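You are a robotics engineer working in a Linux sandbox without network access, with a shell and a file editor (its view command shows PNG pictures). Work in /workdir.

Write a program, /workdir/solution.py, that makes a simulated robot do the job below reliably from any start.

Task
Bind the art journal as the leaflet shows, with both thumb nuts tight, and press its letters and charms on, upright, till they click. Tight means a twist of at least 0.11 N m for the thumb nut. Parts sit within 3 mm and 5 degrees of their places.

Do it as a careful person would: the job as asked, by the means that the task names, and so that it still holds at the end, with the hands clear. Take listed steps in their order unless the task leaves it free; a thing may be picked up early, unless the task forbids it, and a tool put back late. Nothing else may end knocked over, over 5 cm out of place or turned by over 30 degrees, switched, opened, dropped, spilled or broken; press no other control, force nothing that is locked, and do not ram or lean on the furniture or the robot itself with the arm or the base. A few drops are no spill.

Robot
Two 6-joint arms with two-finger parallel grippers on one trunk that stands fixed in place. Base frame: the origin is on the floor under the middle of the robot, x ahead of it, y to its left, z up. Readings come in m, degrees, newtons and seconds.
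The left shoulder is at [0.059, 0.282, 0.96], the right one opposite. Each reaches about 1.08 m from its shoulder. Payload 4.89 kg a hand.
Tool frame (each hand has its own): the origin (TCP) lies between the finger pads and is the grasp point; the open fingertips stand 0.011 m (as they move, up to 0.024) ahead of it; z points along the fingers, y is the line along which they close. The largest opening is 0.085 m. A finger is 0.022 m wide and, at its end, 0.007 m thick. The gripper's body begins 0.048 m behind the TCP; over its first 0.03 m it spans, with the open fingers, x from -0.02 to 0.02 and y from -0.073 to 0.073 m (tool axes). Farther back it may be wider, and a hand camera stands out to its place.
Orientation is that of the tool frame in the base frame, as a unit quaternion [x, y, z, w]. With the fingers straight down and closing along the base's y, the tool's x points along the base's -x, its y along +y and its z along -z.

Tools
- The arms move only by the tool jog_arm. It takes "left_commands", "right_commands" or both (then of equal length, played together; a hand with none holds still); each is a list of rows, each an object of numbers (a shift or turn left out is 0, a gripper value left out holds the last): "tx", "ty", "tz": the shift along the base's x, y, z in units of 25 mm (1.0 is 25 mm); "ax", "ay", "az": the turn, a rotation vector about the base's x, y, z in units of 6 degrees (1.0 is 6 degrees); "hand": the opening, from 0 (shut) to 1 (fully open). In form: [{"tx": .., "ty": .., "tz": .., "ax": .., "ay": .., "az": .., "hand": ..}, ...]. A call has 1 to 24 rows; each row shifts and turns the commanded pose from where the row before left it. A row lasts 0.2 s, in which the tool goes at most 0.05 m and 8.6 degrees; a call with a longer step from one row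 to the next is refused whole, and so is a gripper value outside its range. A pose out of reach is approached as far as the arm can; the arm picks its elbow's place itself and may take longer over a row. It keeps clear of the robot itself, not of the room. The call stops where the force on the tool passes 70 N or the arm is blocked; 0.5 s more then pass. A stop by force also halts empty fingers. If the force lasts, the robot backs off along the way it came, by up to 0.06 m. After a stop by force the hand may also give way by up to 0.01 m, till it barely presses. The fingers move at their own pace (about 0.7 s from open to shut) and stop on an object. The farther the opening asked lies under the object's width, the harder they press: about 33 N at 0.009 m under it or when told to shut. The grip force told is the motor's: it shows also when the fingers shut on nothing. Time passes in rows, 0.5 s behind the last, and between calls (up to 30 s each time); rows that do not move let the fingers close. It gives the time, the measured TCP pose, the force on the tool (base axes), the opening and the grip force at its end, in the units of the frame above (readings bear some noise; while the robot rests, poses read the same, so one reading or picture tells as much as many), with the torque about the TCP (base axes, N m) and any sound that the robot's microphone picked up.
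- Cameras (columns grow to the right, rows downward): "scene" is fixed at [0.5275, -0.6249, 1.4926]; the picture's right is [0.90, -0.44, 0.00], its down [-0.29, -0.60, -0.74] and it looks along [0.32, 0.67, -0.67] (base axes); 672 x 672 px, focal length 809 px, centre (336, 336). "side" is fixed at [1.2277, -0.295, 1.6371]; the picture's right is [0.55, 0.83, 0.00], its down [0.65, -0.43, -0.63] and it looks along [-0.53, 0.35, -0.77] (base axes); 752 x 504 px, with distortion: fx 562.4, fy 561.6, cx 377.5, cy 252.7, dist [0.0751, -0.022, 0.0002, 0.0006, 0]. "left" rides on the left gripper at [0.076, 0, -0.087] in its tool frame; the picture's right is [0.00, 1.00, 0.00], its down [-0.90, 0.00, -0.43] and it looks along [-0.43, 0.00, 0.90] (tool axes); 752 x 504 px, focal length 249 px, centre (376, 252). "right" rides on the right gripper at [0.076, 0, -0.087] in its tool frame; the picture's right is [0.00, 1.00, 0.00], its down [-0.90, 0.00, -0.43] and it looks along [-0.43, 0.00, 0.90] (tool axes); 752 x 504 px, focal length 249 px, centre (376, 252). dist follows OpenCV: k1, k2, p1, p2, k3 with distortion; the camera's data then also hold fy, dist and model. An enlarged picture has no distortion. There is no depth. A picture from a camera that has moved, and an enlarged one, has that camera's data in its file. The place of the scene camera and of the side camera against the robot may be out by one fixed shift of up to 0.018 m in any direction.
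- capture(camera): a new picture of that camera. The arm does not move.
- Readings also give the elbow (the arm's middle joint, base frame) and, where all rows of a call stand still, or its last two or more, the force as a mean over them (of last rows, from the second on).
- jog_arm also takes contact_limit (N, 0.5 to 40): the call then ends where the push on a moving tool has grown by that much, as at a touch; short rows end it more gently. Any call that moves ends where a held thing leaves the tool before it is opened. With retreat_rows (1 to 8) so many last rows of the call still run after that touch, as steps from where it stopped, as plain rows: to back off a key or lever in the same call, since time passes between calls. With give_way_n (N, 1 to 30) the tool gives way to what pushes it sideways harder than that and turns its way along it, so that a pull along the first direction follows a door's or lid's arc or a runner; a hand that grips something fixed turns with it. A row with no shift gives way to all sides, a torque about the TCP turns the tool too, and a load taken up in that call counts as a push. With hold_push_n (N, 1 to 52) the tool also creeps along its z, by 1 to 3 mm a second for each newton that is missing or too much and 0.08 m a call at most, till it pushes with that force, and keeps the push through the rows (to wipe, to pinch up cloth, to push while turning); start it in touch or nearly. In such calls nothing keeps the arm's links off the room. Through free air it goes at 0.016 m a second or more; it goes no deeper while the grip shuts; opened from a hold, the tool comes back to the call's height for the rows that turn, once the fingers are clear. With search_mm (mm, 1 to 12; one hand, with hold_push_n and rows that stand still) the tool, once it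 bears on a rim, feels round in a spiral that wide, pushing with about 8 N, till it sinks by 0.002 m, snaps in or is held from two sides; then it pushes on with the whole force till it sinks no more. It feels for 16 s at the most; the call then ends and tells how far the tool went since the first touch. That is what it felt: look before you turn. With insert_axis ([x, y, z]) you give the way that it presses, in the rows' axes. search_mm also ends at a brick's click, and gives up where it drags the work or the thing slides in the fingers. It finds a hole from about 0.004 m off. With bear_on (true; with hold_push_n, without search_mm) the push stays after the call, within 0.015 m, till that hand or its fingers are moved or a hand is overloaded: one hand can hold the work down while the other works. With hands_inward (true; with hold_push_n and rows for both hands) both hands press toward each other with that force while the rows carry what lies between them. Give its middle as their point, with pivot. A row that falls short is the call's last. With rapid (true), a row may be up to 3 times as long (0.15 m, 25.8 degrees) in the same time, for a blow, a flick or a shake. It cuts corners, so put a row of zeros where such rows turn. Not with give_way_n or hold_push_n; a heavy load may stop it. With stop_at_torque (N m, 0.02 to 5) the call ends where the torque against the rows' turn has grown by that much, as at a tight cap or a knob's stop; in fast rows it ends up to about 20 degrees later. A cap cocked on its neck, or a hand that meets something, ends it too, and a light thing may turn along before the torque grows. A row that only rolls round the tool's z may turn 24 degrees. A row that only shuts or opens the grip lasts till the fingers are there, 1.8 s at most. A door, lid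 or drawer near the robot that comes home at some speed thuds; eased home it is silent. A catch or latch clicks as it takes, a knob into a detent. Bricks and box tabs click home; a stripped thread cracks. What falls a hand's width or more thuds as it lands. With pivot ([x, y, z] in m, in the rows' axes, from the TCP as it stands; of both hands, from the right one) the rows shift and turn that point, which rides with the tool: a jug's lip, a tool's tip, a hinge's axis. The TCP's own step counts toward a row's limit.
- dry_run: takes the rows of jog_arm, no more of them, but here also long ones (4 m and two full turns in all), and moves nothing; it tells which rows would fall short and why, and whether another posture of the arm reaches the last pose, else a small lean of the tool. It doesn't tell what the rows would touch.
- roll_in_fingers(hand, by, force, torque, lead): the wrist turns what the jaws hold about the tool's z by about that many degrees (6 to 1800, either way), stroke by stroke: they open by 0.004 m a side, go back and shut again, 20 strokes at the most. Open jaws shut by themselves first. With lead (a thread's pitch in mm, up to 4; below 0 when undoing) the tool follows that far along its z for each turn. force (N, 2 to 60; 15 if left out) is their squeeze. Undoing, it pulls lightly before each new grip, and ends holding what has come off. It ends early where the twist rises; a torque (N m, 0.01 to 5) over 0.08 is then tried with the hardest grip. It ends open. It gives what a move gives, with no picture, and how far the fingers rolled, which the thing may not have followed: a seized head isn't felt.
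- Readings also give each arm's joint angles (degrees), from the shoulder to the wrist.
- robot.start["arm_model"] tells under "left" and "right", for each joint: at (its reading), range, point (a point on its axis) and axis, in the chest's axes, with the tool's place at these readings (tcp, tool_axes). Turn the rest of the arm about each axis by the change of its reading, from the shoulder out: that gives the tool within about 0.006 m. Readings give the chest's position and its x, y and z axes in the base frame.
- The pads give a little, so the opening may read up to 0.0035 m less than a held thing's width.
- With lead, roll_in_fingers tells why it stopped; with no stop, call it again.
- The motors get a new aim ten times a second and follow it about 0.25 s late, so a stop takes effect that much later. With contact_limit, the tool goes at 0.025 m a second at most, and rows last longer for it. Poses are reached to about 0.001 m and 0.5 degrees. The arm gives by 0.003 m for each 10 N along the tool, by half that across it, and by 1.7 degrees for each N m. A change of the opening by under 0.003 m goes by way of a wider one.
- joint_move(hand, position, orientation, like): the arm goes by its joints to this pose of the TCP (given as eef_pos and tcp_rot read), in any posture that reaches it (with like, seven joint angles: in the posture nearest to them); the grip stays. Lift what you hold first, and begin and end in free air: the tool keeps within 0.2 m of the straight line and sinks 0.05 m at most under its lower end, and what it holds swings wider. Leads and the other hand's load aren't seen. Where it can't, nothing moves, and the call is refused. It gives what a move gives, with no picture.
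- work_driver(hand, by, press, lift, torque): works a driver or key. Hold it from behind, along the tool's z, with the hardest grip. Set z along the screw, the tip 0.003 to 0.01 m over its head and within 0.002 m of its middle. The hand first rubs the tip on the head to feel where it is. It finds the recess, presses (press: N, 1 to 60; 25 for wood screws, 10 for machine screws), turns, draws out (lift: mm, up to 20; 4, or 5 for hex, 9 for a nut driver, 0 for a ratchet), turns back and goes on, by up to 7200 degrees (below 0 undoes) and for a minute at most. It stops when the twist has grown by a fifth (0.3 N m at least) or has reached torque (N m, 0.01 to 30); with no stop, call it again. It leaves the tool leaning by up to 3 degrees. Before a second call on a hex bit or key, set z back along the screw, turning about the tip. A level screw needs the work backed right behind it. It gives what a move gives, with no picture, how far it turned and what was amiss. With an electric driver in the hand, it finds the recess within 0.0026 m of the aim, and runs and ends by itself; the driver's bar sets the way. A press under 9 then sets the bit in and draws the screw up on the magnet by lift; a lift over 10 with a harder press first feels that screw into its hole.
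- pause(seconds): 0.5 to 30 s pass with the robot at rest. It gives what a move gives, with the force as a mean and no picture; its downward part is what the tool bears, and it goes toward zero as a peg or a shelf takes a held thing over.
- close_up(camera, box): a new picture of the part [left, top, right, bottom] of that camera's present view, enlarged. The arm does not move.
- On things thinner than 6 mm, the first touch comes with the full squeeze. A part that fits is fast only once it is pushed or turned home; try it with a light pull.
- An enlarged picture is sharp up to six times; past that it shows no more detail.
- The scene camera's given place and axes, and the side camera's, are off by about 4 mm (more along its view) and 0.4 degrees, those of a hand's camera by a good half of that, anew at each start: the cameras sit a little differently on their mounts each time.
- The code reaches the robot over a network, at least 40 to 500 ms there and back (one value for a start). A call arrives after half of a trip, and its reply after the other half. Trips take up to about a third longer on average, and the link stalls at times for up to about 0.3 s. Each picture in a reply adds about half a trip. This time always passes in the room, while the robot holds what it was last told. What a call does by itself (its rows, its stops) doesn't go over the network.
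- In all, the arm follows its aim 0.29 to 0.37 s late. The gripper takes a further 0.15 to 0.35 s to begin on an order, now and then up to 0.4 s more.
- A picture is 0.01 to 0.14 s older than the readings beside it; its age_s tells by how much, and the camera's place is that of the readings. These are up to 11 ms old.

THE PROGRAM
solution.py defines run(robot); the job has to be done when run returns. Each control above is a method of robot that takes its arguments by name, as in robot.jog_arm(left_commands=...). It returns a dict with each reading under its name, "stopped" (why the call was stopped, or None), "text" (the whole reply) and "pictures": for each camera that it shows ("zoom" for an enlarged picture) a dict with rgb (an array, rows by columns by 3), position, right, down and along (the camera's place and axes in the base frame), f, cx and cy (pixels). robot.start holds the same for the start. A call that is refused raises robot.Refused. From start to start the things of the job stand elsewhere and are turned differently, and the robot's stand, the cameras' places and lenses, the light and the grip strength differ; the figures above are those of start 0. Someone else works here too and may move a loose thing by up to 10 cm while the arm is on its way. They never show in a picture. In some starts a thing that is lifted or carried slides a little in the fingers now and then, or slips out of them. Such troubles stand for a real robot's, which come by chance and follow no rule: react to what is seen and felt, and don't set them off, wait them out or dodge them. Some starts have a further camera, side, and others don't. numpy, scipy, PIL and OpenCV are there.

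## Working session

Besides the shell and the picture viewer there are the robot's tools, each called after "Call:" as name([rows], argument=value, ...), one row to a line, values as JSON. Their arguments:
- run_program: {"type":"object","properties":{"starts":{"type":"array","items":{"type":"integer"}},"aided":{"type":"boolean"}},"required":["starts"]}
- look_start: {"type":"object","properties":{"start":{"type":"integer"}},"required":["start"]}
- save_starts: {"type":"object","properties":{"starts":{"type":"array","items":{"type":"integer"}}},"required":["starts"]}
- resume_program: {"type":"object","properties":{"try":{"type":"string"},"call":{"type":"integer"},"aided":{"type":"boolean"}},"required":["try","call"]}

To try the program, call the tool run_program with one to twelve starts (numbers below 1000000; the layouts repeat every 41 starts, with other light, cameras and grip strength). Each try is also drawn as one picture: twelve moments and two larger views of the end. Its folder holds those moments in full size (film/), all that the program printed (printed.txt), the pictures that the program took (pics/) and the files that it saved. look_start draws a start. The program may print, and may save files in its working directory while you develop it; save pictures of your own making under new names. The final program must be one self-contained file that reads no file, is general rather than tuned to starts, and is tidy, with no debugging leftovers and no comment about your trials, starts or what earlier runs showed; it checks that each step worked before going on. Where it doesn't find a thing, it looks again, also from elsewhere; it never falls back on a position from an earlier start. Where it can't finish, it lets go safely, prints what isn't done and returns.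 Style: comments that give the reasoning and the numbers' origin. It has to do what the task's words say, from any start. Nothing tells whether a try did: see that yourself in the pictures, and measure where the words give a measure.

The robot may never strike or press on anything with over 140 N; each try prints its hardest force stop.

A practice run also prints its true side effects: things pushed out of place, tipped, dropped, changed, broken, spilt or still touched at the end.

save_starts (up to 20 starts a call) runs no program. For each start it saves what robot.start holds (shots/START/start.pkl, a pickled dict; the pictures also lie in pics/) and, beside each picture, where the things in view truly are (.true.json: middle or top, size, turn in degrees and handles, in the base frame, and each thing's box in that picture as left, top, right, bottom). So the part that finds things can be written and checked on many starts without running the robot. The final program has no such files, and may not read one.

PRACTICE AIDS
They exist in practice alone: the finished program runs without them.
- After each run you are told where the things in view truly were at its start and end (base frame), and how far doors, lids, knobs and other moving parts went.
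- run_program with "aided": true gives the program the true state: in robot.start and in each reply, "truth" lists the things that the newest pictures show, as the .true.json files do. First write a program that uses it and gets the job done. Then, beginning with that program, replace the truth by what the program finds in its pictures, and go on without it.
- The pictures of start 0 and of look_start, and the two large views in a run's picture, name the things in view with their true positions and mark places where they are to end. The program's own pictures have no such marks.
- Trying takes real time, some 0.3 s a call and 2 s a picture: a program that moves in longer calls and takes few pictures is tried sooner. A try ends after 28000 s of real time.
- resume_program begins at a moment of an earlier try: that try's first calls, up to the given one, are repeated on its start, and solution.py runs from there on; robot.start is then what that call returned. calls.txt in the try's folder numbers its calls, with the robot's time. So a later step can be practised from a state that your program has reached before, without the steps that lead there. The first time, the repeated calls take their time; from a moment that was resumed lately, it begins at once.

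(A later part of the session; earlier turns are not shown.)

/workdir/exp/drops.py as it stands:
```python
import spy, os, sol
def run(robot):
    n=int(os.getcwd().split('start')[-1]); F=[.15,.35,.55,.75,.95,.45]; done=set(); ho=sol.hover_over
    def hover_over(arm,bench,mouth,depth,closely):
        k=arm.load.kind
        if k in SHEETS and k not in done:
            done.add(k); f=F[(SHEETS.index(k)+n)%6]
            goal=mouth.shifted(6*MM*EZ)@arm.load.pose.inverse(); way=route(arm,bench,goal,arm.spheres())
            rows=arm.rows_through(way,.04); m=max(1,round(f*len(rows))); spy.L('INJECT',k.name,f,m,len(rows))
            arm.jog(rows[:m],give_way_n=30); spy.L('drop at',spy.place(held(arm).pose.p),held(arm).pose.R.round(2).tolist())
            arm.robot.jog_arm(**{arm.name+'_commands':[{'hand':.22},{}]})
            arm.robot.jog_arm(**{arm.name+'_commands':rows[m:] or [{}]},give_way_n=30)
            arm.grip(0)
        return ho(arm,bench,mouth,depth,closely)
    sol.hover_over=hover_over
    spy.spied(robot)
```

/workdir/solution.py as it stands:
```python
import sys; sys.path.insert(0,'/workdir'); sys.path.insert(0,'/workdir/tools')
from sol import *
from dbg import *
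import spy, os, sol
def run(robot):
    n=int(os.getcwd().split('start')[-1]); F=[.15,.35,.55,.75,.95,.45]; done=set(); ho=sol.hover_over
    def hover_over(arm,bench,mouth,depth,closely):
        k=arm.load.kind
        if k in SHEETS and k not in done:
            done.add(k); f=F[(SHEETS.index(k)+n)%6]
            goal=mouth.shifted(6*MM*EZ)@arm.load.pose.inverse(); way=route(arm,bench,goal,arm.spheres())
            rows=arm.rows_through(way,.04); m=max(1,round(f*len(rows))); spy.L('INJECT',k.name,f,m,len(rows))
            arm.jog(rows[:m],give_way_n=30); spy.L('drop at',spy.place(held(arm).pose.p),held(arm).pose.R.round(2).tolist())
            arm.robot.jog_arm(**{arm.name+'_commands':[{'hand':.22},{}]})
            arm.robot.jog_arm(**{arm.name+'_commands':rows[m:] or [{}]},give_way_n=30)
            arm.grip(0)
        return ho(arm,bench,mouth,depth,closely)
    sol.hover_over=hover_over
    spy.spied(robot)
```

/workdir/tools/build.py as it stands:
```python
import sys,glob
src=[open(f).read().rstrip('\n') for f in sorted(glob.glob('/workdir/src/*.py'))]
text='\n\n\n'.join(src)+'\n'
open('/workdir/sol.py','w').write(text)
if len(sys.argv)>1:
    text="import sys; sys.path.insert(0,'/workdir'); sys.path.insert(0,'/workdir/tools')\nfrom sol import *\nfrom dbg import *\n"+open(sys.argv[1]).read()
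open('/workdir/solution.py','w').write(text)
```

```bash
cd /workdir; python3 - <<'E'
s=open('exp/drops.py').read()
s=s.replace("    sol.hover_over=hover_over\n","    if n>=100:\n        sol.hover_over=hover_over; ls=sol.leaflet_steps; sol.leaflet_steps=lambda:list(ls())[:12]\n")
open('exp/drops.py','w').write(s)
E
python3 tools/build.py exp/drops.py
```

```text
(no output)
```

Call:
run_program(starts=[24,25,129,130,131,136,29,36], aided=true)

```text
start 24: the program ran to its end; ended at 1335 s after 616 calls; force stops 0; side effects: none; picture: runs/022_start24/film.png
truly, at the start (base frame, m): pink journal page middle [0.858, -0.287, 0.843], turned 90.0 degrees; spacer strip middle [0.774, 0.285, 0.799], turned 0.0 degrees; yellow journal page middle [0.858, -0.377, 0.843], turned 90.0 degrees; spacer strip middle [0.816, 0.285, 0.799], turned 0.0 degrees; green journal page middle [0.858, -0.197, 0.843], turned 90.0 degrees; spacer strip middle [0.929, 0.174, 0.801], turned -17.0 degrees; blue journal page middle [0.858, -0.422, 0.843], turned 90.0 degrees; spacer strip middle [0.959, 0.379, 0.787], turned 79.0 degrees; purple journal page middle [0.858, -0.332, 0.843], turned 90.0 degrees; spacer strip middle [0.954, 0.269, 0.791], turned -118.0 degrees; front cover middle [0.858, -0.243, 0.843], turned 90.0 degrees; spine bar middle [0.858, 0.066, 0.8], turned -90.0 degrees; thumb nut middle [0.74, 0.149, 0.786], turned 16.0 degrees; thumb nut middle [0.737, 0.045, 0.789], turned 77.0 degrees; letter tile middle [0.778, 0.175, 0.794], turned -90.0 degrees; letter tile middle [0.744, 0.005, 0.79], turned 6.0 degrees
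truly, at the end (base frame, m): pink journal page middle [0.857, -0.04, 0.826], turned -91.0 degrees; spacer strip middle [0.858, 0.004, 0.846], turned 90.0 degrees; yellow journal page middle [0.857, -0.04, 0.833], turned -91.0 degrees; spacer strip middle [0.859, 0.003, 0.834], turned -90.0 degrees; green journal page middle [0.857, -0.04, 0.839], turned -91.0 degrees; spacer strip middle [0.859, 0.004, 0.827], turned -91.0 degrees; blue journal page middle [0.857, -0.04, 0.845], turned -91.0 degrees; spacer strip middle [0.858, 0.004, 0.852], turned 89.0 degrees; purple journal page middle [0.857, -0.04, 0.852], turned -91.0 degrees; spacer strip middle [0.858, 0.004, 0.84], turned -90.0 degrees; front cover middle [0.857, -0.04, 0.859], turned -91.0 degrees; spine bar middle [0.858, 0.004, 0.862], turned -90.0 degrees; thumb nut middle [0.818, 0.004, 0.871], turned 79.0 degrees; thumb nut middle [0.898, 0.004, 0.871], turned -10.0 degrees; letter tile middle [0.806, -0.073, 0.865], turned -91.0 degrees; letter tile middle [0.807, -0.051, 0.864], turned -91.0 degrees
Trying again: the spacer strip slipped out of the fingers.
Trying again: the fingers do not get round the spacer strip.
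Trying again: the thumb nut is not where it was seen.
Trying again: the fingers do not get round the thumb nut.
The journal is bound, and its letters and charms are on.

start 25: the program ran to its end; ended at 678 s after 355 calls; force stops 0; side effects: none; picture: runs/022_start25/film.png
truly, at the start (base frame, m): pink journal page middle [0.858, -0.237, 0.843], turned 90.0 degrees; spacer strip middle [0.76, 0.278, 0.799], turned 165.0 degrees; yellow journal page middle [0.858, -0.327, 0.843], turned 90.0 degrees; spacer strip middle [0.816, 0.335, 0.799], turned 0.0 degrees; green journal page middle [0.858, -0.147, 0.843], turned 90.0 degrees; spacer strip middle [0.858, 0.335, 0.799], turned 0.0 degrees; blue journal page middle [0.858, -0.372, 0.843], turned 90.0 degrees; spacer strip middle [0.915, 0.386, 0.798], turned -11.0 degrees; purple journal page middle [0.858, -0.282, 0.843], turned 90.0 degrees; spacer strip middle [0.966, 0.429, 0.788], turned 1.0 degrees; front cover middle [0.858, -0.193, 0.843], turned 90.0 degrees; spine bar middle [0.826, 0.129, 0.792], turned 58.0 degrees; thumb nut middle [0.766, 0.007, 0.795], turned 28.0 degrees; thumb nut middle [0.738, -0.084, 0.789], turned 85.0 degrees; letter tile middle [0.778, 0.225, 0.794], turned -90.0 degrees; letter tile middle [0.9, 0.515, 0.785], turned -145.0 degrees
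truly, at the end (base frame, m): pink journal page middle [0.859, 0.01, 0.826], turned -89.0 degrees; spacer strip middle [0.858, 0.054, 0.84], turned 89.0 degrees; yellow journal page middle [0.857, 0.01, 0.832], turned -91.0 degrees; spacer strip middle [0.859, 0.054, 0.833], turned -90.0 degrees; green journal page middle [0.857, 0.01, 0.839], turned -91.0 degrees; spacer strip middle [0.858, 0.055, 0.827], turned -90.0 degrees; blue journal page middle [0.857, 0.01, 0.845], turned -91.0 degrees; spacer strip middle [0.858, 0.054, 0.846], turned -90.0 degrees; purple journal page middle [0.857, 0.01, 0.851], turned -91.0 degrees; spacer strip middle [0.858, 0.054, 0.853], turned -90.0 degrees; front cover middle [0.818, 0.012, 0.869], turned -93.0 degrees; spine bar middle [0.826, 0.129, 0.792], turned 58.0 degrees; thumb nut middle [0.766, 0.007, 0.795], turned 28.0 degrees; thumb nut middle [0.738, -0.084, 0.789], turned 85.0 degrees; letter tile middle [0.778, 0.225, 0.794], turned -90.0 degrees; letter tile middle [0.9, 0.515, 0.785], turned -145.0 degrees
Trying again: the front cover does not show in the fingers.
Stopped: no front cover can be found. Not done: the front cover, the spine bar on the front cover, the near thumb nut, the far thumb nut, tightening the near thumb nut again, measuring the cover's studs, the letter D, the letter A, the letter D, the books charm, the heart charm, the bear charm, the last check.

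start 129: the program ran to its end; ended at 529 s after 250 calls; force stops 0; side effects: aj page yellow on the floor; picture: runs/022_start129/film.png
truly, at the start (base frame, m): pink journal page middle [0.758, -0.187, 0.843], turned 90.0 degrees; spacer strip middle [0.674, 0.385, 0.799], turned 0.0 degrees; yellow journal page middle [0.758, -0.277, 0.843], turned 90.0 degrees; spacer strip middle [0.643, 0.48, 0.782], turned 180.0 degrees; green journal page middle [0.758, -0.097, 0.843], turned 90.0 degrees; spacer strip middle [0.828, 0.334, 0.798], turned -7.0 degrees; blue journal page middle [0.758, -0.322, 0.843], turned 90.0 degrees; spacer strip middle [0.886, 0.384, 0.782], turned 9.0 degrees; purple journal page middle [0.758, -0.232, 0.843], turned 90.0 degrees; spacer strip middle [0.808, 0.423, 0.797], turned 172.0 degrees; front cover middle [0.758, -0.143, 0.843], turned 91.0 degrees; spine bar middle [0.758, 0.166, 0.8], turned -90.0 degrees; thumb nut middle [0.681, 0.203, 0.795], turned 45.0 degrees; thumb nut middle [0.656, 0.112, 0.795], turned 73.0 degrees; letter tile middle [0.678, 0.275, 0.794], turned -90.0 degrees; letter tile middle [0.772, 0.223, 0.794], turned 47.0 degrees
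truly, at the end (base frame, m): pink journal page middle [0.758, 0.06, 0.826], turned -90.0 degrees; spacer strip middle [0.674, 0.385, 0.799], turned 0.0 degrees; yellow journal page middle [0.312, -0.021, 0.003], turned -72.0 degrees; spacer strip middle [0.758, 0.104, 0.827], turned 90.0 degrees; green journal page middle [0.758, -0.097, 0.843], turned 90.0 degrees; spacer strip middle [0.828, 0.334, 0.798], turned -7.0 degrees; blue journal page middle [0.758, -0.322, 0.843], turned 90.0 degrees; spacer strip middle [0.886, 0.384, 0.782], turned 9.0 degrees; purple journal page middle [0.758, -0.232, 0.843], turned 90.0 degrees; spacer strip middle [0.808, 0.423, 0.797], turned 172.0 degrees; front cover middle [0.758, -0.143, 0.843], turned 91.0 degrees; spine bar middle [0.758, 0.166, 0.8], turned -90.0 degrees; thumb nut middle [0.681, 0.203, 0.795], turned 45.0 degrees; thumb nut middle [0.656, 0.112, 0.795], turned 73.0 degrees; letter tile middle [0.678, 0.275, 0.794], turned -90.0 degrees; letter tile middle [0.772, 0.223, 0.794], turned 47.0 degrees
Trying again: the yellow page does not show in the fingers.
Stopped: no yellow page can be found. Not done: the yellow page, the spacer strip on the yellow page, the green page, the spacer strip on the green page, the blue page, the spacer strip on the blue page, the purple page, the spacer strip on the purple page, the front cover, the spine bar on the front cover.

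start 130: the program ran to its end; ended at 373 s after 190 calls; force stops 0; side effects: none; picture: runs/022_start130/film.png
truly, at the start (base frame, m): pink journal page middle [0.708, -0.287, 0.843], turned 90.0 degrees; spacer strip middle [0.624, 0.285, 0.799], turned 0.0 degrees; yellow journal page middle [0.708, -0.377, 0.843], turned 90.0 degrees; spacer strip middle [0.668, 0.321, 0.797], turned 171.0 degrees; green journal page middle [0.708, -0.197, 0.843], turned 90.0 degrees; spacer strip middle [0.708, 0.285, 0.799], turned 0.0 degrees; blue journal page middle [0.708, -0.422, 0.843], turned 90.0 degrees; spacer strip middle [0.751, 0.308, 0.797], turned -176.0 degrees; purple journal page middle [0.708, -0.332, 0.843], turned 90.0 degrees; spacer strip middle [0.792, 0.285, 0.799], turned 0.0 degrees; front cover middle [0.708, -0.243, 0.843], turned 90.0 degrees; spine bar middle [0.708, 0.066, 0.8], turned -90.0 degrees; thumb nut middle [0.675, 0.175, 0.795], turned -90.0 degrees; thumb nut middle [0.786, 0.12, 0.795], turned -90.0 degrees; letter tile middle [0.631, 0.11, 0.794], turned 164.0 degrees; letter tile middle [0.68, 0.12, 0.794], turned -90.0 degrees
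truly, at the end (base frame, m): pink journal page middle [0.706, -0.041, 0.826], turned -91.0 degrees; spacer strip middle [0.624, 0.285, 0.799], turned 0.0 degrees; yellow journal page middle [0.675, -0.176, 0.841], turned -88.0 degrees; spacer strip middle [0.668, 0.321, 0.797], turned 171.0 degrees; green journal page middle [0.708, -0.199, 0.843], turned -90.0 degrees; spacer strip middle [0.708, 0.004, 0.827], turned -90.0 degrees; blue journal page middle [0.708, -0.422, 0.843], turned 90.0 degrees; spacer strip middle [0.751, 0.308, 0.797], turned -176.0 degrees; purple journal page middle [0.708, -0.332, 0.843], turned 90.0 degrees; spacer strip middle [0.792, 0.285, 0.799], turned 0.0 degrees; front cover middle [0.708, -0.243, 0.843], turned 90.0 degrees; spine bar middle [0.708, 0.066, 0.8], turned -90.0 degrees; thumb nut middle [0.675, 0.175, 0.795], turned -90.0 degrees; thumb nut middle [0.786, 0.12, 0.795], turned -90.0 degrees; letter tile middle [0.631, 0.11, 0.794], turned 164.0 degrees; letter tile middle [0.68, 0.12, 0.794], turned -90.0 degrees
Trying again: the yellow page slipped out of the fingers.
Stopped: no yellow page can be found. Not done: the yellow page, the spacer strip on the yellow page, the green page, the spacer strip on the green page, the blue page, the spacer strip on the blue page, the purple page, the spacer strip on the purple page, the front cover, the spine bar on the front cover.

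start 131: the program ran to its end; ended at 336 s after 155 calls; force stops 0; side effects: none; picture: runs/022_start131/film.png
truly, at the start (base frame, m): pink journal page middle [0.708, -0.187, 0.843], turned 90.0 degrees; spacer strip middle [0.673, 0.236, 0.791], turned 61.0 degrees; yellow journal page middle [0.708, -0.277, 0.843], turned 90.0 degrees; spacer strip middle [0.666, 0.385, 0.799], turned 0.0 degrees; green journal page middle [0.708, -0.097, 0.843], turned 90.0 degrees; spacer strip middle [0.708, 0.385, 0.799], turned 0.0 degrees; blue journal page middle [0.708, -0.322, 0.843], turned 90.0 degrees; spacer strip middle [0.75, 0.385, 0.799], turned 0.0 degrees; purple journal page middle [0.708, -0.232, 0.843], turned 90.0 degrees; spacer strip middle [0.786, 0.436, 0.798], turned -176.0 degrees; front cover middle [0.708, -0.143, 0.843], turned 90.0 degrees; spine bar middle [0.708, 0.166, 0.8], turned -90.0 degrees; thumb nut middle [0.589, 0.319, 0.786], turned -175.0 degrees; thumb nut middle [0.777, 0.203, 0.795], turned 75.0 degrees; letter tile middle [0.612, 0.1, 0.794], turned 15.0 degrees; letter tile middle [0.652, 0.275, 0.794], turned -127.0 degrees
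truly, at the end (base frame, m): pink journal page middle [0.66, -0.047, 0.817], turned -90.0 degrees; spacer strip middle [0.673, 0.236, 0.791], turned 61.0 degrees; yellow journal page middle [0.708, -0.277, 0.843], turned 90.0 degrees; spacer strip middle [0.666, 0.385, 0.799], turned 0.0 degrees; green journal page middle [0.708, -0.1, 0.844], turned -87.0 degrees; spacer strip middle [0.708, 0.385, 0.799], turned 0.0 degrees; blue journal page middle [0.708, -0.322, 0.843], turned 90.0 degrees; spacer strip middle [0.75, 0.385, 0.799], turned 0.0 degrees; purple journal page middle [0.708, -0.232, 0.843], turned 90.0 degrees; spacer strip middle [0.786, 0.436, 0.798], turned -176.0 degrees; front cover middle [0.708, -0.143, 0.843], turned 90.0 degrees; spine bar middle [0.708, 0.166, 0.8], turned -90.0 degrees; thumb nut middle [0.589, 0.319, 0.786], turned -175.0 degrees; thumb nut middle [0.777, 0.203, 0.795], turned 75.0 degrees; letter tile middle [0.612, 0.1, 0.794], turned 15.0 degrees; letter tile middle [0.652, 0.275, 0.794], turned -127.0 degrees
Trying again: the pink page slipped out of the fingers.
Trying again: the fingers do not get round the books charm.
Trying again: the fingers do not get round the books charm.
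Trying again: the fingers do not get round the books charm.
Trying again: the fingers do not get round the books charm.
Trying again: the fingers do not get round the books charm.
Trying again: the fingers do not get round the books charm.
Trying again: the fingers do not get round the books charm.
Stopped: the fingers do not get round the books charm. Not done: the pink page, the spacer strip on the pink page, the yellow page, the spacer strip on the yellow page, the green page, the spacer strip on the green page, the blue page, the spacer strip on the blue page, the purple page, the spacer strip on the purple page, the front cover, the spine bar on the front cover.

start 136: the program ran to its end; ended at 354 s after 231 calls; force stops 0; side effects: aj page pink on the floor; aj back on the floor; picture: runs/022_start136/film.png
truly, at the start (base frame, m): pink journal page middle [0.708, -0.237, 0.843], turned 90.0 degrees; spacer strip middle [0.624, 0.335, 0.799], turned 0.0 degrees; yellow journal page middle [0.708, -0.327, 0.843], turned 90.0 degrees; spacer strip middle [0.666, 0.335, 0.799], turned 0.0 degrees; green journal page middle [0.708, -0.147, 0.843], turned 90.0 degrees; spacer strip middle [0.708, 0.335, 0.799], turned 0.0 degrees; blue journal page middle [0.708, -0.372, 0.843], turned 90.0 degrees; spacer strip middle [0.75, 0.335, 0.799], turned 0.0 degrees; purple journal page middle [0.708, -0.282, 0.843], turned 90.0 degrees; spacer strip middle [0.792, 0.335, 0.799], turned 0.0 degrees; front cover middle [0.708, -0.193, 0.843], turned 90.0 degrees; spine bar middle [0.681, 0.119, 0.798], turned -92.0 degrees; thumb nut middle [0.637, -0.061, 0.795], turned 131.0 degrees; thumb nut middle [0.828, 0.388, 0.786], turned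 67.0 degrees; letter tile middle [0.787, 0.099, 0.794], turned 134.0 degrees; letter tile middle [0.73, 0.186, 0.794], turned -12.0 degrees
truly, at the end (base frame, m): pink journal page middle [0.527, -0.039, 0.003], turned -92.0 degrees; spacer strip middle [0.624, 0.335, 0.799], turned 0.0 degrees; yellow journal page middle [0.708, -0.327, 0.843], turned 90.0 degrees; spacer strip middle [0.666, 0.335, 0.799], turned 0.0 degrees; green journal page middle [0.708, -0.147, 0.843], turned 90.0 degrees; spacer strip middle [0.708, 0.335, 0.799], turned 0.0 degrees; blue journal page middle [0.708, -0.372, 0.843], turned 90.0 degrees; spacer strip middle [0.75, 0.335, 0.799], turned 0.0 degrees; purple journal page middle [0.708, -0.282, 0.843], turned 90.0 degrees; spacer strip middle [0.792, 0.335, 0.799], turned 0.0 degrees; front cover middle [0.708, -0.193, 0.843], turned 90.0 degrees; spine bar middle [0.681, 0.119, 0.798], turned -92.0 degrees; thumb nut middle [0.637, -0.061, 0.795], turned 131.0 degrees; thumb nut middle [0.828, 0.388, 0.786], turned 67.0 degrees; letter tile middle [0.787, 0.099, 0.794], turned 134.0 degrees; letter tile middle [0.73, 0.186, 0.794], turned -12.0 degrees
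Trying again: the pink page does not show in the fingers.
Trying again: the pink page does not go onto the posts.
Stopped: no pink page can be found. Not done: the pink page, the spacer strip on the pink page, the yellow page, the spacer strip on the yellow page, the green page, the spacer strip on the green page, the blue page, the spacer strip on the blue page, the purple page, the spacer strip on the purple page, the front cover, the spine bar on the front cover.

start 29: the program ran to its end; ended at 1020 s after 479 calls; force stops 0; side effects: none; picture: runs/022_start29/film.png
truly, at the start (base frame, m): pink journal page middle [0.758, -0.087, 0.843], turned 90.0 degrees; spacer strip middle [0.747, 0.579, 0.793], turned -40.0 degrees; yellow journal page middle [0.758, -0.177, 0.843], turned 90.0 degrees; spacer strip middle [0.837, 0.578, 0.786], turned -90.0 degrees; green journal page middle [0.758, 0.003, 0.843], turned 90.0 degrees; spacer strip middle [0.758, 0.485, 0.799], turned 0.0 degrees; blue journal page middle [0.758, -0.222, 0.843], turned 90.0 degrees; spacer strip middle [0.778, 0.328, 0.801], turned -82.0 degrees; purple journal page middle [0.758, -0.132, 0.843], turned 90.0 degrees; spacer strip middle [0.842, 0.485, 0.799], turned 0.0 degrees; front cover middle [0.758, -0.043, 0.843], turned 90.0 degrees; spine bar middle [0.747, 0.243, 0.797], turned 96.0 degrees; thumb nut middle [0.749, 0.078, 0.795], turned 143.0 degrees; thumb nut middle [0.876, 0.49, 0.786], turned -105.0 degrees; letter tile middle [0.678, 0.375, 0.794], turned -90.0 degrees; letter tile middle [0.672, 0.054, 0.794], turned -89.0 degrees
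truly, at the end (base frame, m): pink journal page middle [0.756, 0.16, 0.826], turned -91.0 degrees; spacer strip middle [0.757, 0.203, 0.846], turned -90.0 degrees; yellow journal page middle [0.756, 0.16, 0.833], turned -91.0 degrees; spacer strip middle [0.758, 0.203, 0.852], turned -90.0 degrees; green journal page middle [0.756, 0.16, 0.839], turned -91.0 degrees; spacer strip middle [0.758, 0.204, 0.834], turned 89.0 degrees; blue journal page middle [0.756, 0.16, 0.845], turned -91.0 degrees; spacer strip middle [0.758, 0.203, 0.827], turned -90.0 degrees; purple journal page middle [0.756, 0.16, 0.852], turned -91.0 degrees; spacer strip middle [0.757, 0.204, 0.84], turned 89.0 degrees; front cover middle [0.756, 0.16, 0.859], turned -91.0 degrees; spine bar middle [0.757, 0.204, 0.862], turned 90.0 degrees; thumb nut middle [0.718, 0.204, 0.871], turned 171.0 degrees; thumb nut middle [0.798, 0.204, 0.871], turned -45.0 degrees; letter tile middle [0.706, 0.126, 0.865], turned -91.0 degrees; letter tile middle [0.706, 0.148, 0.864], turned -91.0 degrees
The journal is bound, and its letters and charms are on.

start 36: the program ran to its end; ended at 315 s after 172 calls; force stops 0; side effects: none; picture: runs/022_start36/film.png
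truly, at the start (base frame, m): pink journal page middle [0.758, -0.137, 0.843], turned 90.0 degrees; spacer strip middle [0.755, 0.525, 0.787], turned 90.0 degrees; yellow journal page middle [0.758, -0.227, 0.843], turned 90.0 degrees; spacer strip middle [0.716, 0.435, 0.799], turned 0.0 degrees; green journal page middle [0.758, -0.047, 0.843], turned 90.0 degrees; spacer strip middle [0.783, 0.318, 0.801], turned -179.0 degrees; blue journal page middle [0.758, -0.272, 0.843], turned 90.0 degrees; spacer strip middle [0.8, 0.435, 0.799], turned 1.0 degrees; purple journal page middle [0.758, -0.182, 0.843], turned 90.0 degrees; spacer strip middle [0.842, 0.435, 0.799], turned 0.0 degrees; front cover middle [0.758, -0.093, 0.843], turned 90.0 degrees; spine bar middle [0.758, 0.216, 0.8], turned -90.0 degrees; thumb nut middle [0.724, 0.291, 0.795], turned 105.0 degrees; thumb nut middle [0.836, 0.27, 0.795], turned -90.0 degrees; letter tile middle [0.643, 0.437, 0.79], turned 87.0 degrees; letter tile middle [0.674, 0.008, 0.794], turned 65.0 degrees
truly, at the end (base frame, m): pink journal page middle [0.756, 0.11, 0.826], turned -91.0 degrees; spacer strip middle [0.755, 0.525, 0.787], turned 90.0 degrees; yellow journal page middle [0.758, -0.227, 0.843], turned 90.0 degrees; spacer strip middle [0.716, 0.435, 0.799], turned 0.0 degrees; green journal page middle [0.758, -0.047, 0.843], turned 90.0 degrees; spacer strip middle [0.783, 0.318, 0.801], turned -179.0 degrees; blue journal page middle [0.758, -0.272, 0.843], turned 90.0 degrees; spacer strip middle [0.8, 0.435, 0.799], turned 1.0 degrees; purple journal page middle [0.758, -0.182, 0.843], turned 90.0 degrees; spacer strip middle [0.842, 0.435, 0.799], turned 0.0 degrees; front cover middle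 [0.758, -0.093, 0.843], turned 90.0 degrees; spine bar middle [0.758, 0.216, 0.8], turned -90.0 degrees; thumb nut middle [0.724, 0.291, 0.795], turned 105.0 degrees; thumb nut middle [0.836, 0.27, 0.795], turned -90.0 degrees; letter tile middle [0.643, 0.437, 0.79], turned 86.0 degrees; letter tile middle [0.674, 0.008, 0.794], turned 65.0 degrees
Trying again: the pink page is not on the posts.
Stopped: no pink page can be found. Not done: the pink page, the spacer strip on the pink page, the yellow page, the spacer strip on the yellow page, the green page, the spacer strip on the green page, the blue page, the spacer strip on the blue page, the purple page, the spacer strip on the purple page, the front cover, the spine bar on the front cover, the near thumb nut, the far thumb nut, tightening the near thumb nut again, measuring the cover's studs, the letter D, the letter A, the letter D, the books charm, the heart charm, the bear charm, the last check.
```

```bash
cd /workdir; wc -l src/*; ls runs | tail -20
```

```text
   183 src/10_core.py
   197 src/20_arm.py
    88 src/30_calib.py
   240 src/35_shapes.py
   130 src/40_bench.py
   161 src/45_kinds.py
   342 src/48_finder.py
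    88 src/50_motion.py
   174 src/55_survey.py
   219 src/60_grasping.py
   292 src/65_handling.py
   404 src/70_fitting.py
    75 src/80_job.py
  2593 total
020_start16
020_start17
020_start18
020_start19
020_start20
020_start21
020_start22
020_start23
021_start12
021_start19
021_start3
021_start4
022_start129
022_start130
022_start131
022_start136
022_start24
022_start25
022_start29
022_start36
```

```bash
cd /workdir; cat src/10_core.py src/20_arm.py
```

```text
import functools
import itertools
import math

import cv2
import numpy as np
from scipy.optimize import linear_sum_assignment
from scipy.sparse import coo_matrix
from scipy.sparse.csgraph import connected_components
from scipy.spatial.transform import Rotation

MM = 0.001
EX, EY, EZ = np.eye(3)


class Trouble(Exception):
    """A step has failed in a way that trying it again will not mend."""


class Mishap(Exception):
    """A try has gone wrong near a point; after a new look there it can be
    made again."""

    def __init__(self, text, point):
        super().__init__(text)
        self.point = point


# ======================================================================
# Geometry
# ======================================================================

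def unit(v):
    v = np.asarray(v, float)
    return v / np.maximum(np.linalg.norm(v, axis=-1, keepdims=True), 1e-12)


def turn(axis, degrees):
    """The rotation matrix for a turn about an axis."""
    return cv2.Rodrigues(unit(axis) * math.radians(degrees))[0]


def rotvec(matrix):
    return Rotation.from_matrix(matrix).as_rotvec()


def angle_between(a, b):
    return math.degrees(math.acos(np.clip(unit(a) @ unit(b), -1, 1)))


def wrapped(degrees, period=360):
    return (degrees + period / 2) % period - period / 2


def least_turn(a, b):
    """The smallest rotation that takes the direction a to b."""
    return turn(np.cross(a, b), angle_between(a, b))


def ball(middle, radius):
    """Some points on a ball."""
    return middle + radius * unit([way for way in itertools.product((-1, 0, 1), repeat=3) if any(way)])


class Pose:
    """A rigid frame: its origin p and the matrix R of its axes."""

    def __init__(self, p=(0, 0, 0), R=np.eye(3)):
        self.p, self.R = np.array(p, float), np.array(R, float)

    def __matmul__(self, other):
        return Pose(self(other.p), self.R @ other.R)

    def __call__(self, points):
        return np.asarray(points, float) @ self.R.T + self.p

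    def local(self, points):
        return (np.asarray(points, float) - self.p) @ self.R

    def inverse(self):
        return Pose(-self.p @ self.R, self.R.T)

    def shifted(self, by):
        return Pose(self.p + by, self.R)

    def nudged(self, step):
        """Shifted by step[:3] and turned by step[3:], in its own axes."""
        return self @ Pose(step[:3], cv2.Rodrigues(np.array(step[3:], float))[0])

    def offset_from(self, other):
        """The step with which other.nudged gives this pose."""
        return np.r_[other.local(self.p), rotvec(other.R.T @ self.R)]

    @property
    def tilt(self):
        return angle_between(self.R[:, 2], EZ)

    @property
    def yaw(self):
        level = least_turn(self.R[:, 2], EZ) @ self.R
        return math.degrees(math.atan2(level[1, 0], level[0, 0]))


# Fingers straight down, closing along y, the camera on the robot's side.
DOWN = np.diag([-1.0, 1.0, -1.0])


def hand_axes(yaw=0.0, pitch=0.0):
    """Tool axes: the fingers raised forward by pitch, then turned by yaw."""
    return turn(EZ, yaw) @ turn(EY, -pitch) @ DOWN


def lean_and_yaw(axes):
    """Splits tool axes into a turn about the vertical and a lean after it."""
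    lean = least_turn(-EZ, axes[:, 2])
    return rotvec(lean), Pose(R=lean.T @ axes @ DOWN).yaw


# ======================================================================
# Pictures
# ======================================================================

# The hand camera as the robot's description gives it: its place and axes in
# the tool frame, and its picture.
CAMERA = Pose([0.076, 0, -0.087], turn(EY, -25.45) @ turn(EZ, 90))
PICTURE_SIZE = np.array([752, 504])
FOCAL_LENGTH = 249.0


class View:
    """A picture and the pose of the camera that took it."""

    def __init__(self, picture):
        self.rgb = np.ascontiguousarray(picture["rgb"])
        self.f = picture["f"]
        # The given centre counts from the picture's edge, indices count from
        # the first pixel's middle.
        self.centre = np.array([picture["cx"], picture["cy"]]) - 0.5
        axes = np.array([picture[k] for k in ("right", "down", "along")]).T
        self.stated = Pose(picture["position"], Rotation.from_matrix(axes).as_matrix())
        self.pose = self.stated
        self.smooth = cv2.GaussianBlur(self.rgb, (0, 0), 0.7)
        # The arm that bore the camera, its tool's pose, and each hand that
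        # may show in the picture, as its pose and its opening.
        self.arm, self.tool, self.hands = None, None, []

    def project(self, points):
        local = self.pose.local(points)
        return local[..., :2] / np.maximum(local[..., 2:], 1e-3) * self.f + self.centre

    def rays(self, pixels):
        flat = (np.asarray(pixels, float) - self.centre) / self.f
        flat = np.concatenate([flat, np.ones(flat.shape[:-1] + (1,))], axis=-1)
        return unit(flat @ self.pose.R.T)

    def on_level(self, pixels, z):
        """Where the pixels' rays meet the height z."""
        rays = self.rays(pixels)
        return self.pose.p + rays * (z - self.pose.p[2]) / rays[..., 2:]

    def holds(self, pixels, margin=1):
        size = np.array(self.rgb.shape[1::-1])
        return np.all((pixels >= margin) & (pixels <= size - 1 - margin), axis=-1)


def sample(image, pixels):
    """The image's values at fractional pixels, in any array shape."""
    flat = np.asarray(pixels, np.float32).reshape(-1, 2)
    count = len(flat)
    # remap takes maps of at most 32767 a side, so fold the list into rows.
    width = min(max(count, 1), 1024)
    flat = np.resize(flat, (-(-max(count, 1) // width), width, 2))
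    values = cv2.remap(image, flat, None, cv2.INTER_LINEAR, borderMode=cv2.BORDER_REPLICATE)
    return values.reshape((-1,) + image.shape[2:])[:count].reshape(
        np.shape(pixels)[:-1] + image.shape[2:])


def meeting_point(origins, rays):
    """The point nearest to some rays, and how far the worst one misses it."""
    across = np.eye(3) - rays[:, :, None] * rays[:, None, :]
    point = np.linalg.lstsq(across.sum(0), np.einsum("nij,nj->i", across, origins), rcond=None)[0]
    miss = np.einsum("nij,nj->ni", across, point - origins)
    return point, np.linalg.norm(miss, axis=1).max()
# ======================================================================
# The arms
# ======================================================================

FULL_OPENING = 0.085
ROW_SHIFT, ROW_TURN = 0.025, 6.0     # the units of jog_arm's rows
MOST_ROWS = 24
MOST_TURN, MOST_ROLL = 8.0, 23.0     # degrees in a row: a little under what is allowed


def fingertip(opening):
    """How far the fingertips stand ahead of the TCP. They swing on 57 mm
    links; the numbers fit the stated 11 mm (open) and 24 mm (shut)."""
    return math.sqrt(0.05715 ** 2 - (opening / 2 - 0.0049) ** 2) - 0.0328


class Arm:
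    """One arm with its gripper and camera."""

    def __init__(self, crew, name):
        self.crew, self.robot, self.name = crew, crew.robot, name
        self.side = 1 if name == "left" else -1
        model = self.robot.start["arm_model"][name]
        joints = np.array(model["point"]) + self.robot.start["chest position"]
        across = unit(model["axis"][1])

        def length(a, b):
            return np.linalg.norm(np.cross(joints[a] - joints[b], across))

        self.shoulder = joints[0]
        self.upper, self.fore = length(1, 3), length(3, 4)
        self.link = np.linalg.norm((joints[6] - joints[5])[:2])
        self.inset = abs((joints[5] - joints[0]) @ across)
        self.hand = self.link + np.linalg.norm(np.array(model["tcp"]) - model["point"][6])
        self.limits = np.array(model["range"])
        # The camera's mount is known to some millimetres until calibrated.
        self.mount = CAMERA
        self.stated_mounts = []
        # The part in the fingers, with its pose in the tool frame.
        self.load = None

    # ---- readings ----------------------------------------------------

    def reading(self, key):
        return self.crew.readings[f"{self.name}_{key}"]

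    @property
    def other(self):
        return self.crew.right if self is self.crew.left else self.crew.left

    @property
    def pose(self):
        return Pose(self.reading("eef_pos"), Rotation.from_quat(self.reading("tcp_rot")).as_matrix())

    @property
    def opening(self):
        return self.reading("gripper_width")

    def spheres(self, *openings):
        """The hand at these openings, with its load, in the tool frame."""
        spheres = [hand_spheres(o) for o in {round(o / MM) for o in openings or (self.opening,)}]
        return np.vstack(spheres + ([self.load.spheres()] if self.load else []))

    def boxes(self):
        """Roughly, the room that the hand and its wrist take up."""
        return [Box(self.pose @ Pose(np.array(middle) * MM), np.array(size) * MM, "hand")
                for middle, size in (((0, 0, -25), (44, 146, 100)), ((18, 0, -200), (180, 130, 250)))]

    # ---- reach -------------------------------------------------------

    def slack(self, tool):
        """How much farther (m) the arm could stretch at this pose; below
        zero if the pose is out of reach in the elbow-up posture."""
        wrist = tool.p - self.hand * tool.R[:, 2] - self.shoulder
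        distance = math.hypot(wrist[0], wrist[1])
        if distance < 2 * self.inset:
            return -1.0
        heading = math.atan2(wrist[1], wrist[0]) + self.side * math.asin(self.inset / distance)
        ahead = np.array([math.cos(heading), math.sin(heading), 0])
        forward, downward = tool.R[:, 2] @ ahead, -tool.R[2, 2]
        if math.hypot(forward, downward) < 0.4:
            return -1.0     # near the wrist's singularity
        pitch = math.atan2(forward, downward)
        out = wrist @ ahead - self.link * math.cos(pitch)
        up = wrist[2] - self.link * math.sin(pitch)
        span = math.hypot(out, up)
        slack = self.upper + self.fore - span
        if slack <= 0:
            return slack
        elbow = math.acos((span ** 2 - self.upper ** 2 - self.fore ** 2) / (2 * self.upper * self.fore))
        shoulder = math.atan2(out, up) - math.atan2(
            self.fore * math.sin(elbow), self.upper + self.fore * math.cos(elbow))
        link = ahead * math.cos(pitch) + EZ * math.sin(pitch)
        roll = math.atan2(link @ tool.R[:, 1], -link @ tool.R[:, 0])
        angles = np.degrees([shoulder, elbow, shoulder + elbow + pitch, roll])
        limits = self.limits[[1, 3, 4, 6]]
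        if np.any(angles < limits[:, 0] + 3) or np.any(angles > limits[:, 1] - 3):
            return -1.0
        return slack

    def unwound(self, tool):
        """The pose's lean and yaw, the yaw counted as the wrist can roll."""
        lean, yaw = lean_and_yaw(tool.R)
        wrist = tool.p - self.hand * tool.R[:, 2] - self.shoulder
        heading = math.degrees(math.atan2(wrist[1], wrist[0]) + self.side * math.asin(
            min(1.0, self.inset / math.hypot(wrist[0], wrist[1]))))
        return lean, heading + wrapped(yaw - heading)

    # ---- moving ------------------------------------------------------

    def jog(self, rows, **options):
        """Plays rows; tells whether they ran to their end."""
        for first in range(0, len(rows), MOST_ROWS):
            chunk = {f"{self.name}_commands": rows[first:first + MOST_ROWS]}
            try:
                stopped = self.crew.note(self.robot.jog_arm(**chunk, **options))["stopped"]
            except self.robot.Refused as refusal:
                raise Mishap(f"a move was refused ({refusal})", self.pose.p) from refusal
            if self.load and (self.opening < 0.8 * MM or "left the tool" in (stopped or "")):
                load, self.load = self.load, None
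                raise Mishap(f"the {load.kind.name} slipped out of the fingers", (self.pose @ load.pose).p)
            if stopped:
                return False
        return True

    def rows_through(self, poses, step, start=None):
        """Rows for straight lines through the poses."""
        rows, last = [], start or self.pose
        for goal in poses:
            (lean0, yaw0), (lean1, yaw1) = self.unwound(last), self.unwound(goal)
            swing = math.hypot(yaw1 - yaw0, math.degrees(np.linalg.norm(lean1 - lean0)))
            count = max(1, math.ceil(max(np.linalg.norm(goal.p - last.p) / step, 1.05 * swing / MOST_TURN)))
            shift, axes = (goal.p - last.p) / count / ROW_SHIFT, last.R
            for part in np.arange(1, count + 1) / count:
                lean = cv2.Rodrigues(lean0 + part * (lean1 - lean0))[0]
                then = lean @ hand_axes(yaw0 + part * (yaw1 - yaw0))
                spin = np.degrees(rotvec(then @ axes.T)) / ROW_TURN
                rows.append(dict(zip(("tx", "ty", "tz", "ax", "ay", "az"), np.r_[shift, spin].tolist())))
                axes = then
            last = goal
        return rows

    def move(self, *poses, step=0.04, opening=None, limit=None, rest=0):
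        """Moves through the poses; with limit (N), only until a touch. Tells
        whether it got there. Giving way at 30 N spares the work if anything
        is in the way, and such calls land truer than plain ones."""
        goal, here = poses[-1], self.pose
        # The arm's aim moves in whole millimetres.
        goal = Pose(here.p + np.round((goal.p - here.p) / MM) * MM, goal.R)
        rows = self.rows_through(poses[:-1] + (goal,), step) + [{} for _ in range(rest)]
        if opening is not None:
            rows[0]["hand"] = opening / FULL_OPENING
        options = {"give_way_n": 30}
        if limit:
            options["contact_limit"] = limit
        return self.jog(rows, **options)

    def grip(self, opening):
        self.jog([{"hand": opening / FULL_OPENING}, {}])

    def release(self, opening):
        self.load = None
        self.grip(opening)

    # ---- seeing ------------------------------------------------------

    def look(self, points):
        """An enlarged picture that takes in the points."""
        local = (self.pose @ self.mount).local(points)
        pixels = local[:, :2] / np.maximum(local[:, 2:], 0.01) * FOCAL_LENGTH + PICTURE_SIZE / 2
        low, high = (np.clip(corner, 0, PICTURE_SIZE) for corner in (pixels.min(0), pixels.max(0)))
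        half = PICTURE_SIZE / 2 * np.clip(((high - low) / PICTURE_SIZE).max(), 1 / 6, 1 / 1.25)
        middle = np.clip((low + high) / 2, half, PICTURE_SIZE - half)
        box = np.round(np.r_[middle - half, middle + half]).astype(int).tolist()
        view = View(self.robot.close_up(camera=self.name, box=box)["pictures"]["zoom"])
        # The tool's position reads truer than the camera's, and the camera's
        # axes finer than the tool's, so each gives its better half.
        self.stated_mounts.append(self.pose.R.T @ view.stated.R)
        stated = Rotation.from_matrix(self.stated_mounts).mean().as_matrix()
        view.arm, view.tool = self, Pose(self.pose.p, view.stated.R @ stated.T)
        view.pose = view.tool @ self.mount
        view.hands = [(arm.pose, arm.opening) for arm in (self, self.other)]
        return view


class Crew:
    """Both arms, and the newest readings."""

    def __init__(self, robot):
        self.robot, self.readings = robot, robot.start
        self.clicks = 0
        self.left, self.right = Arm(self, "left"), Arm(self, "right")

    def note(self, reply):
        self.readings = reply
        self.clicks += any(sound in str(reply.get("heard")) for sound in ("snap", "click"))
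        return reply
```

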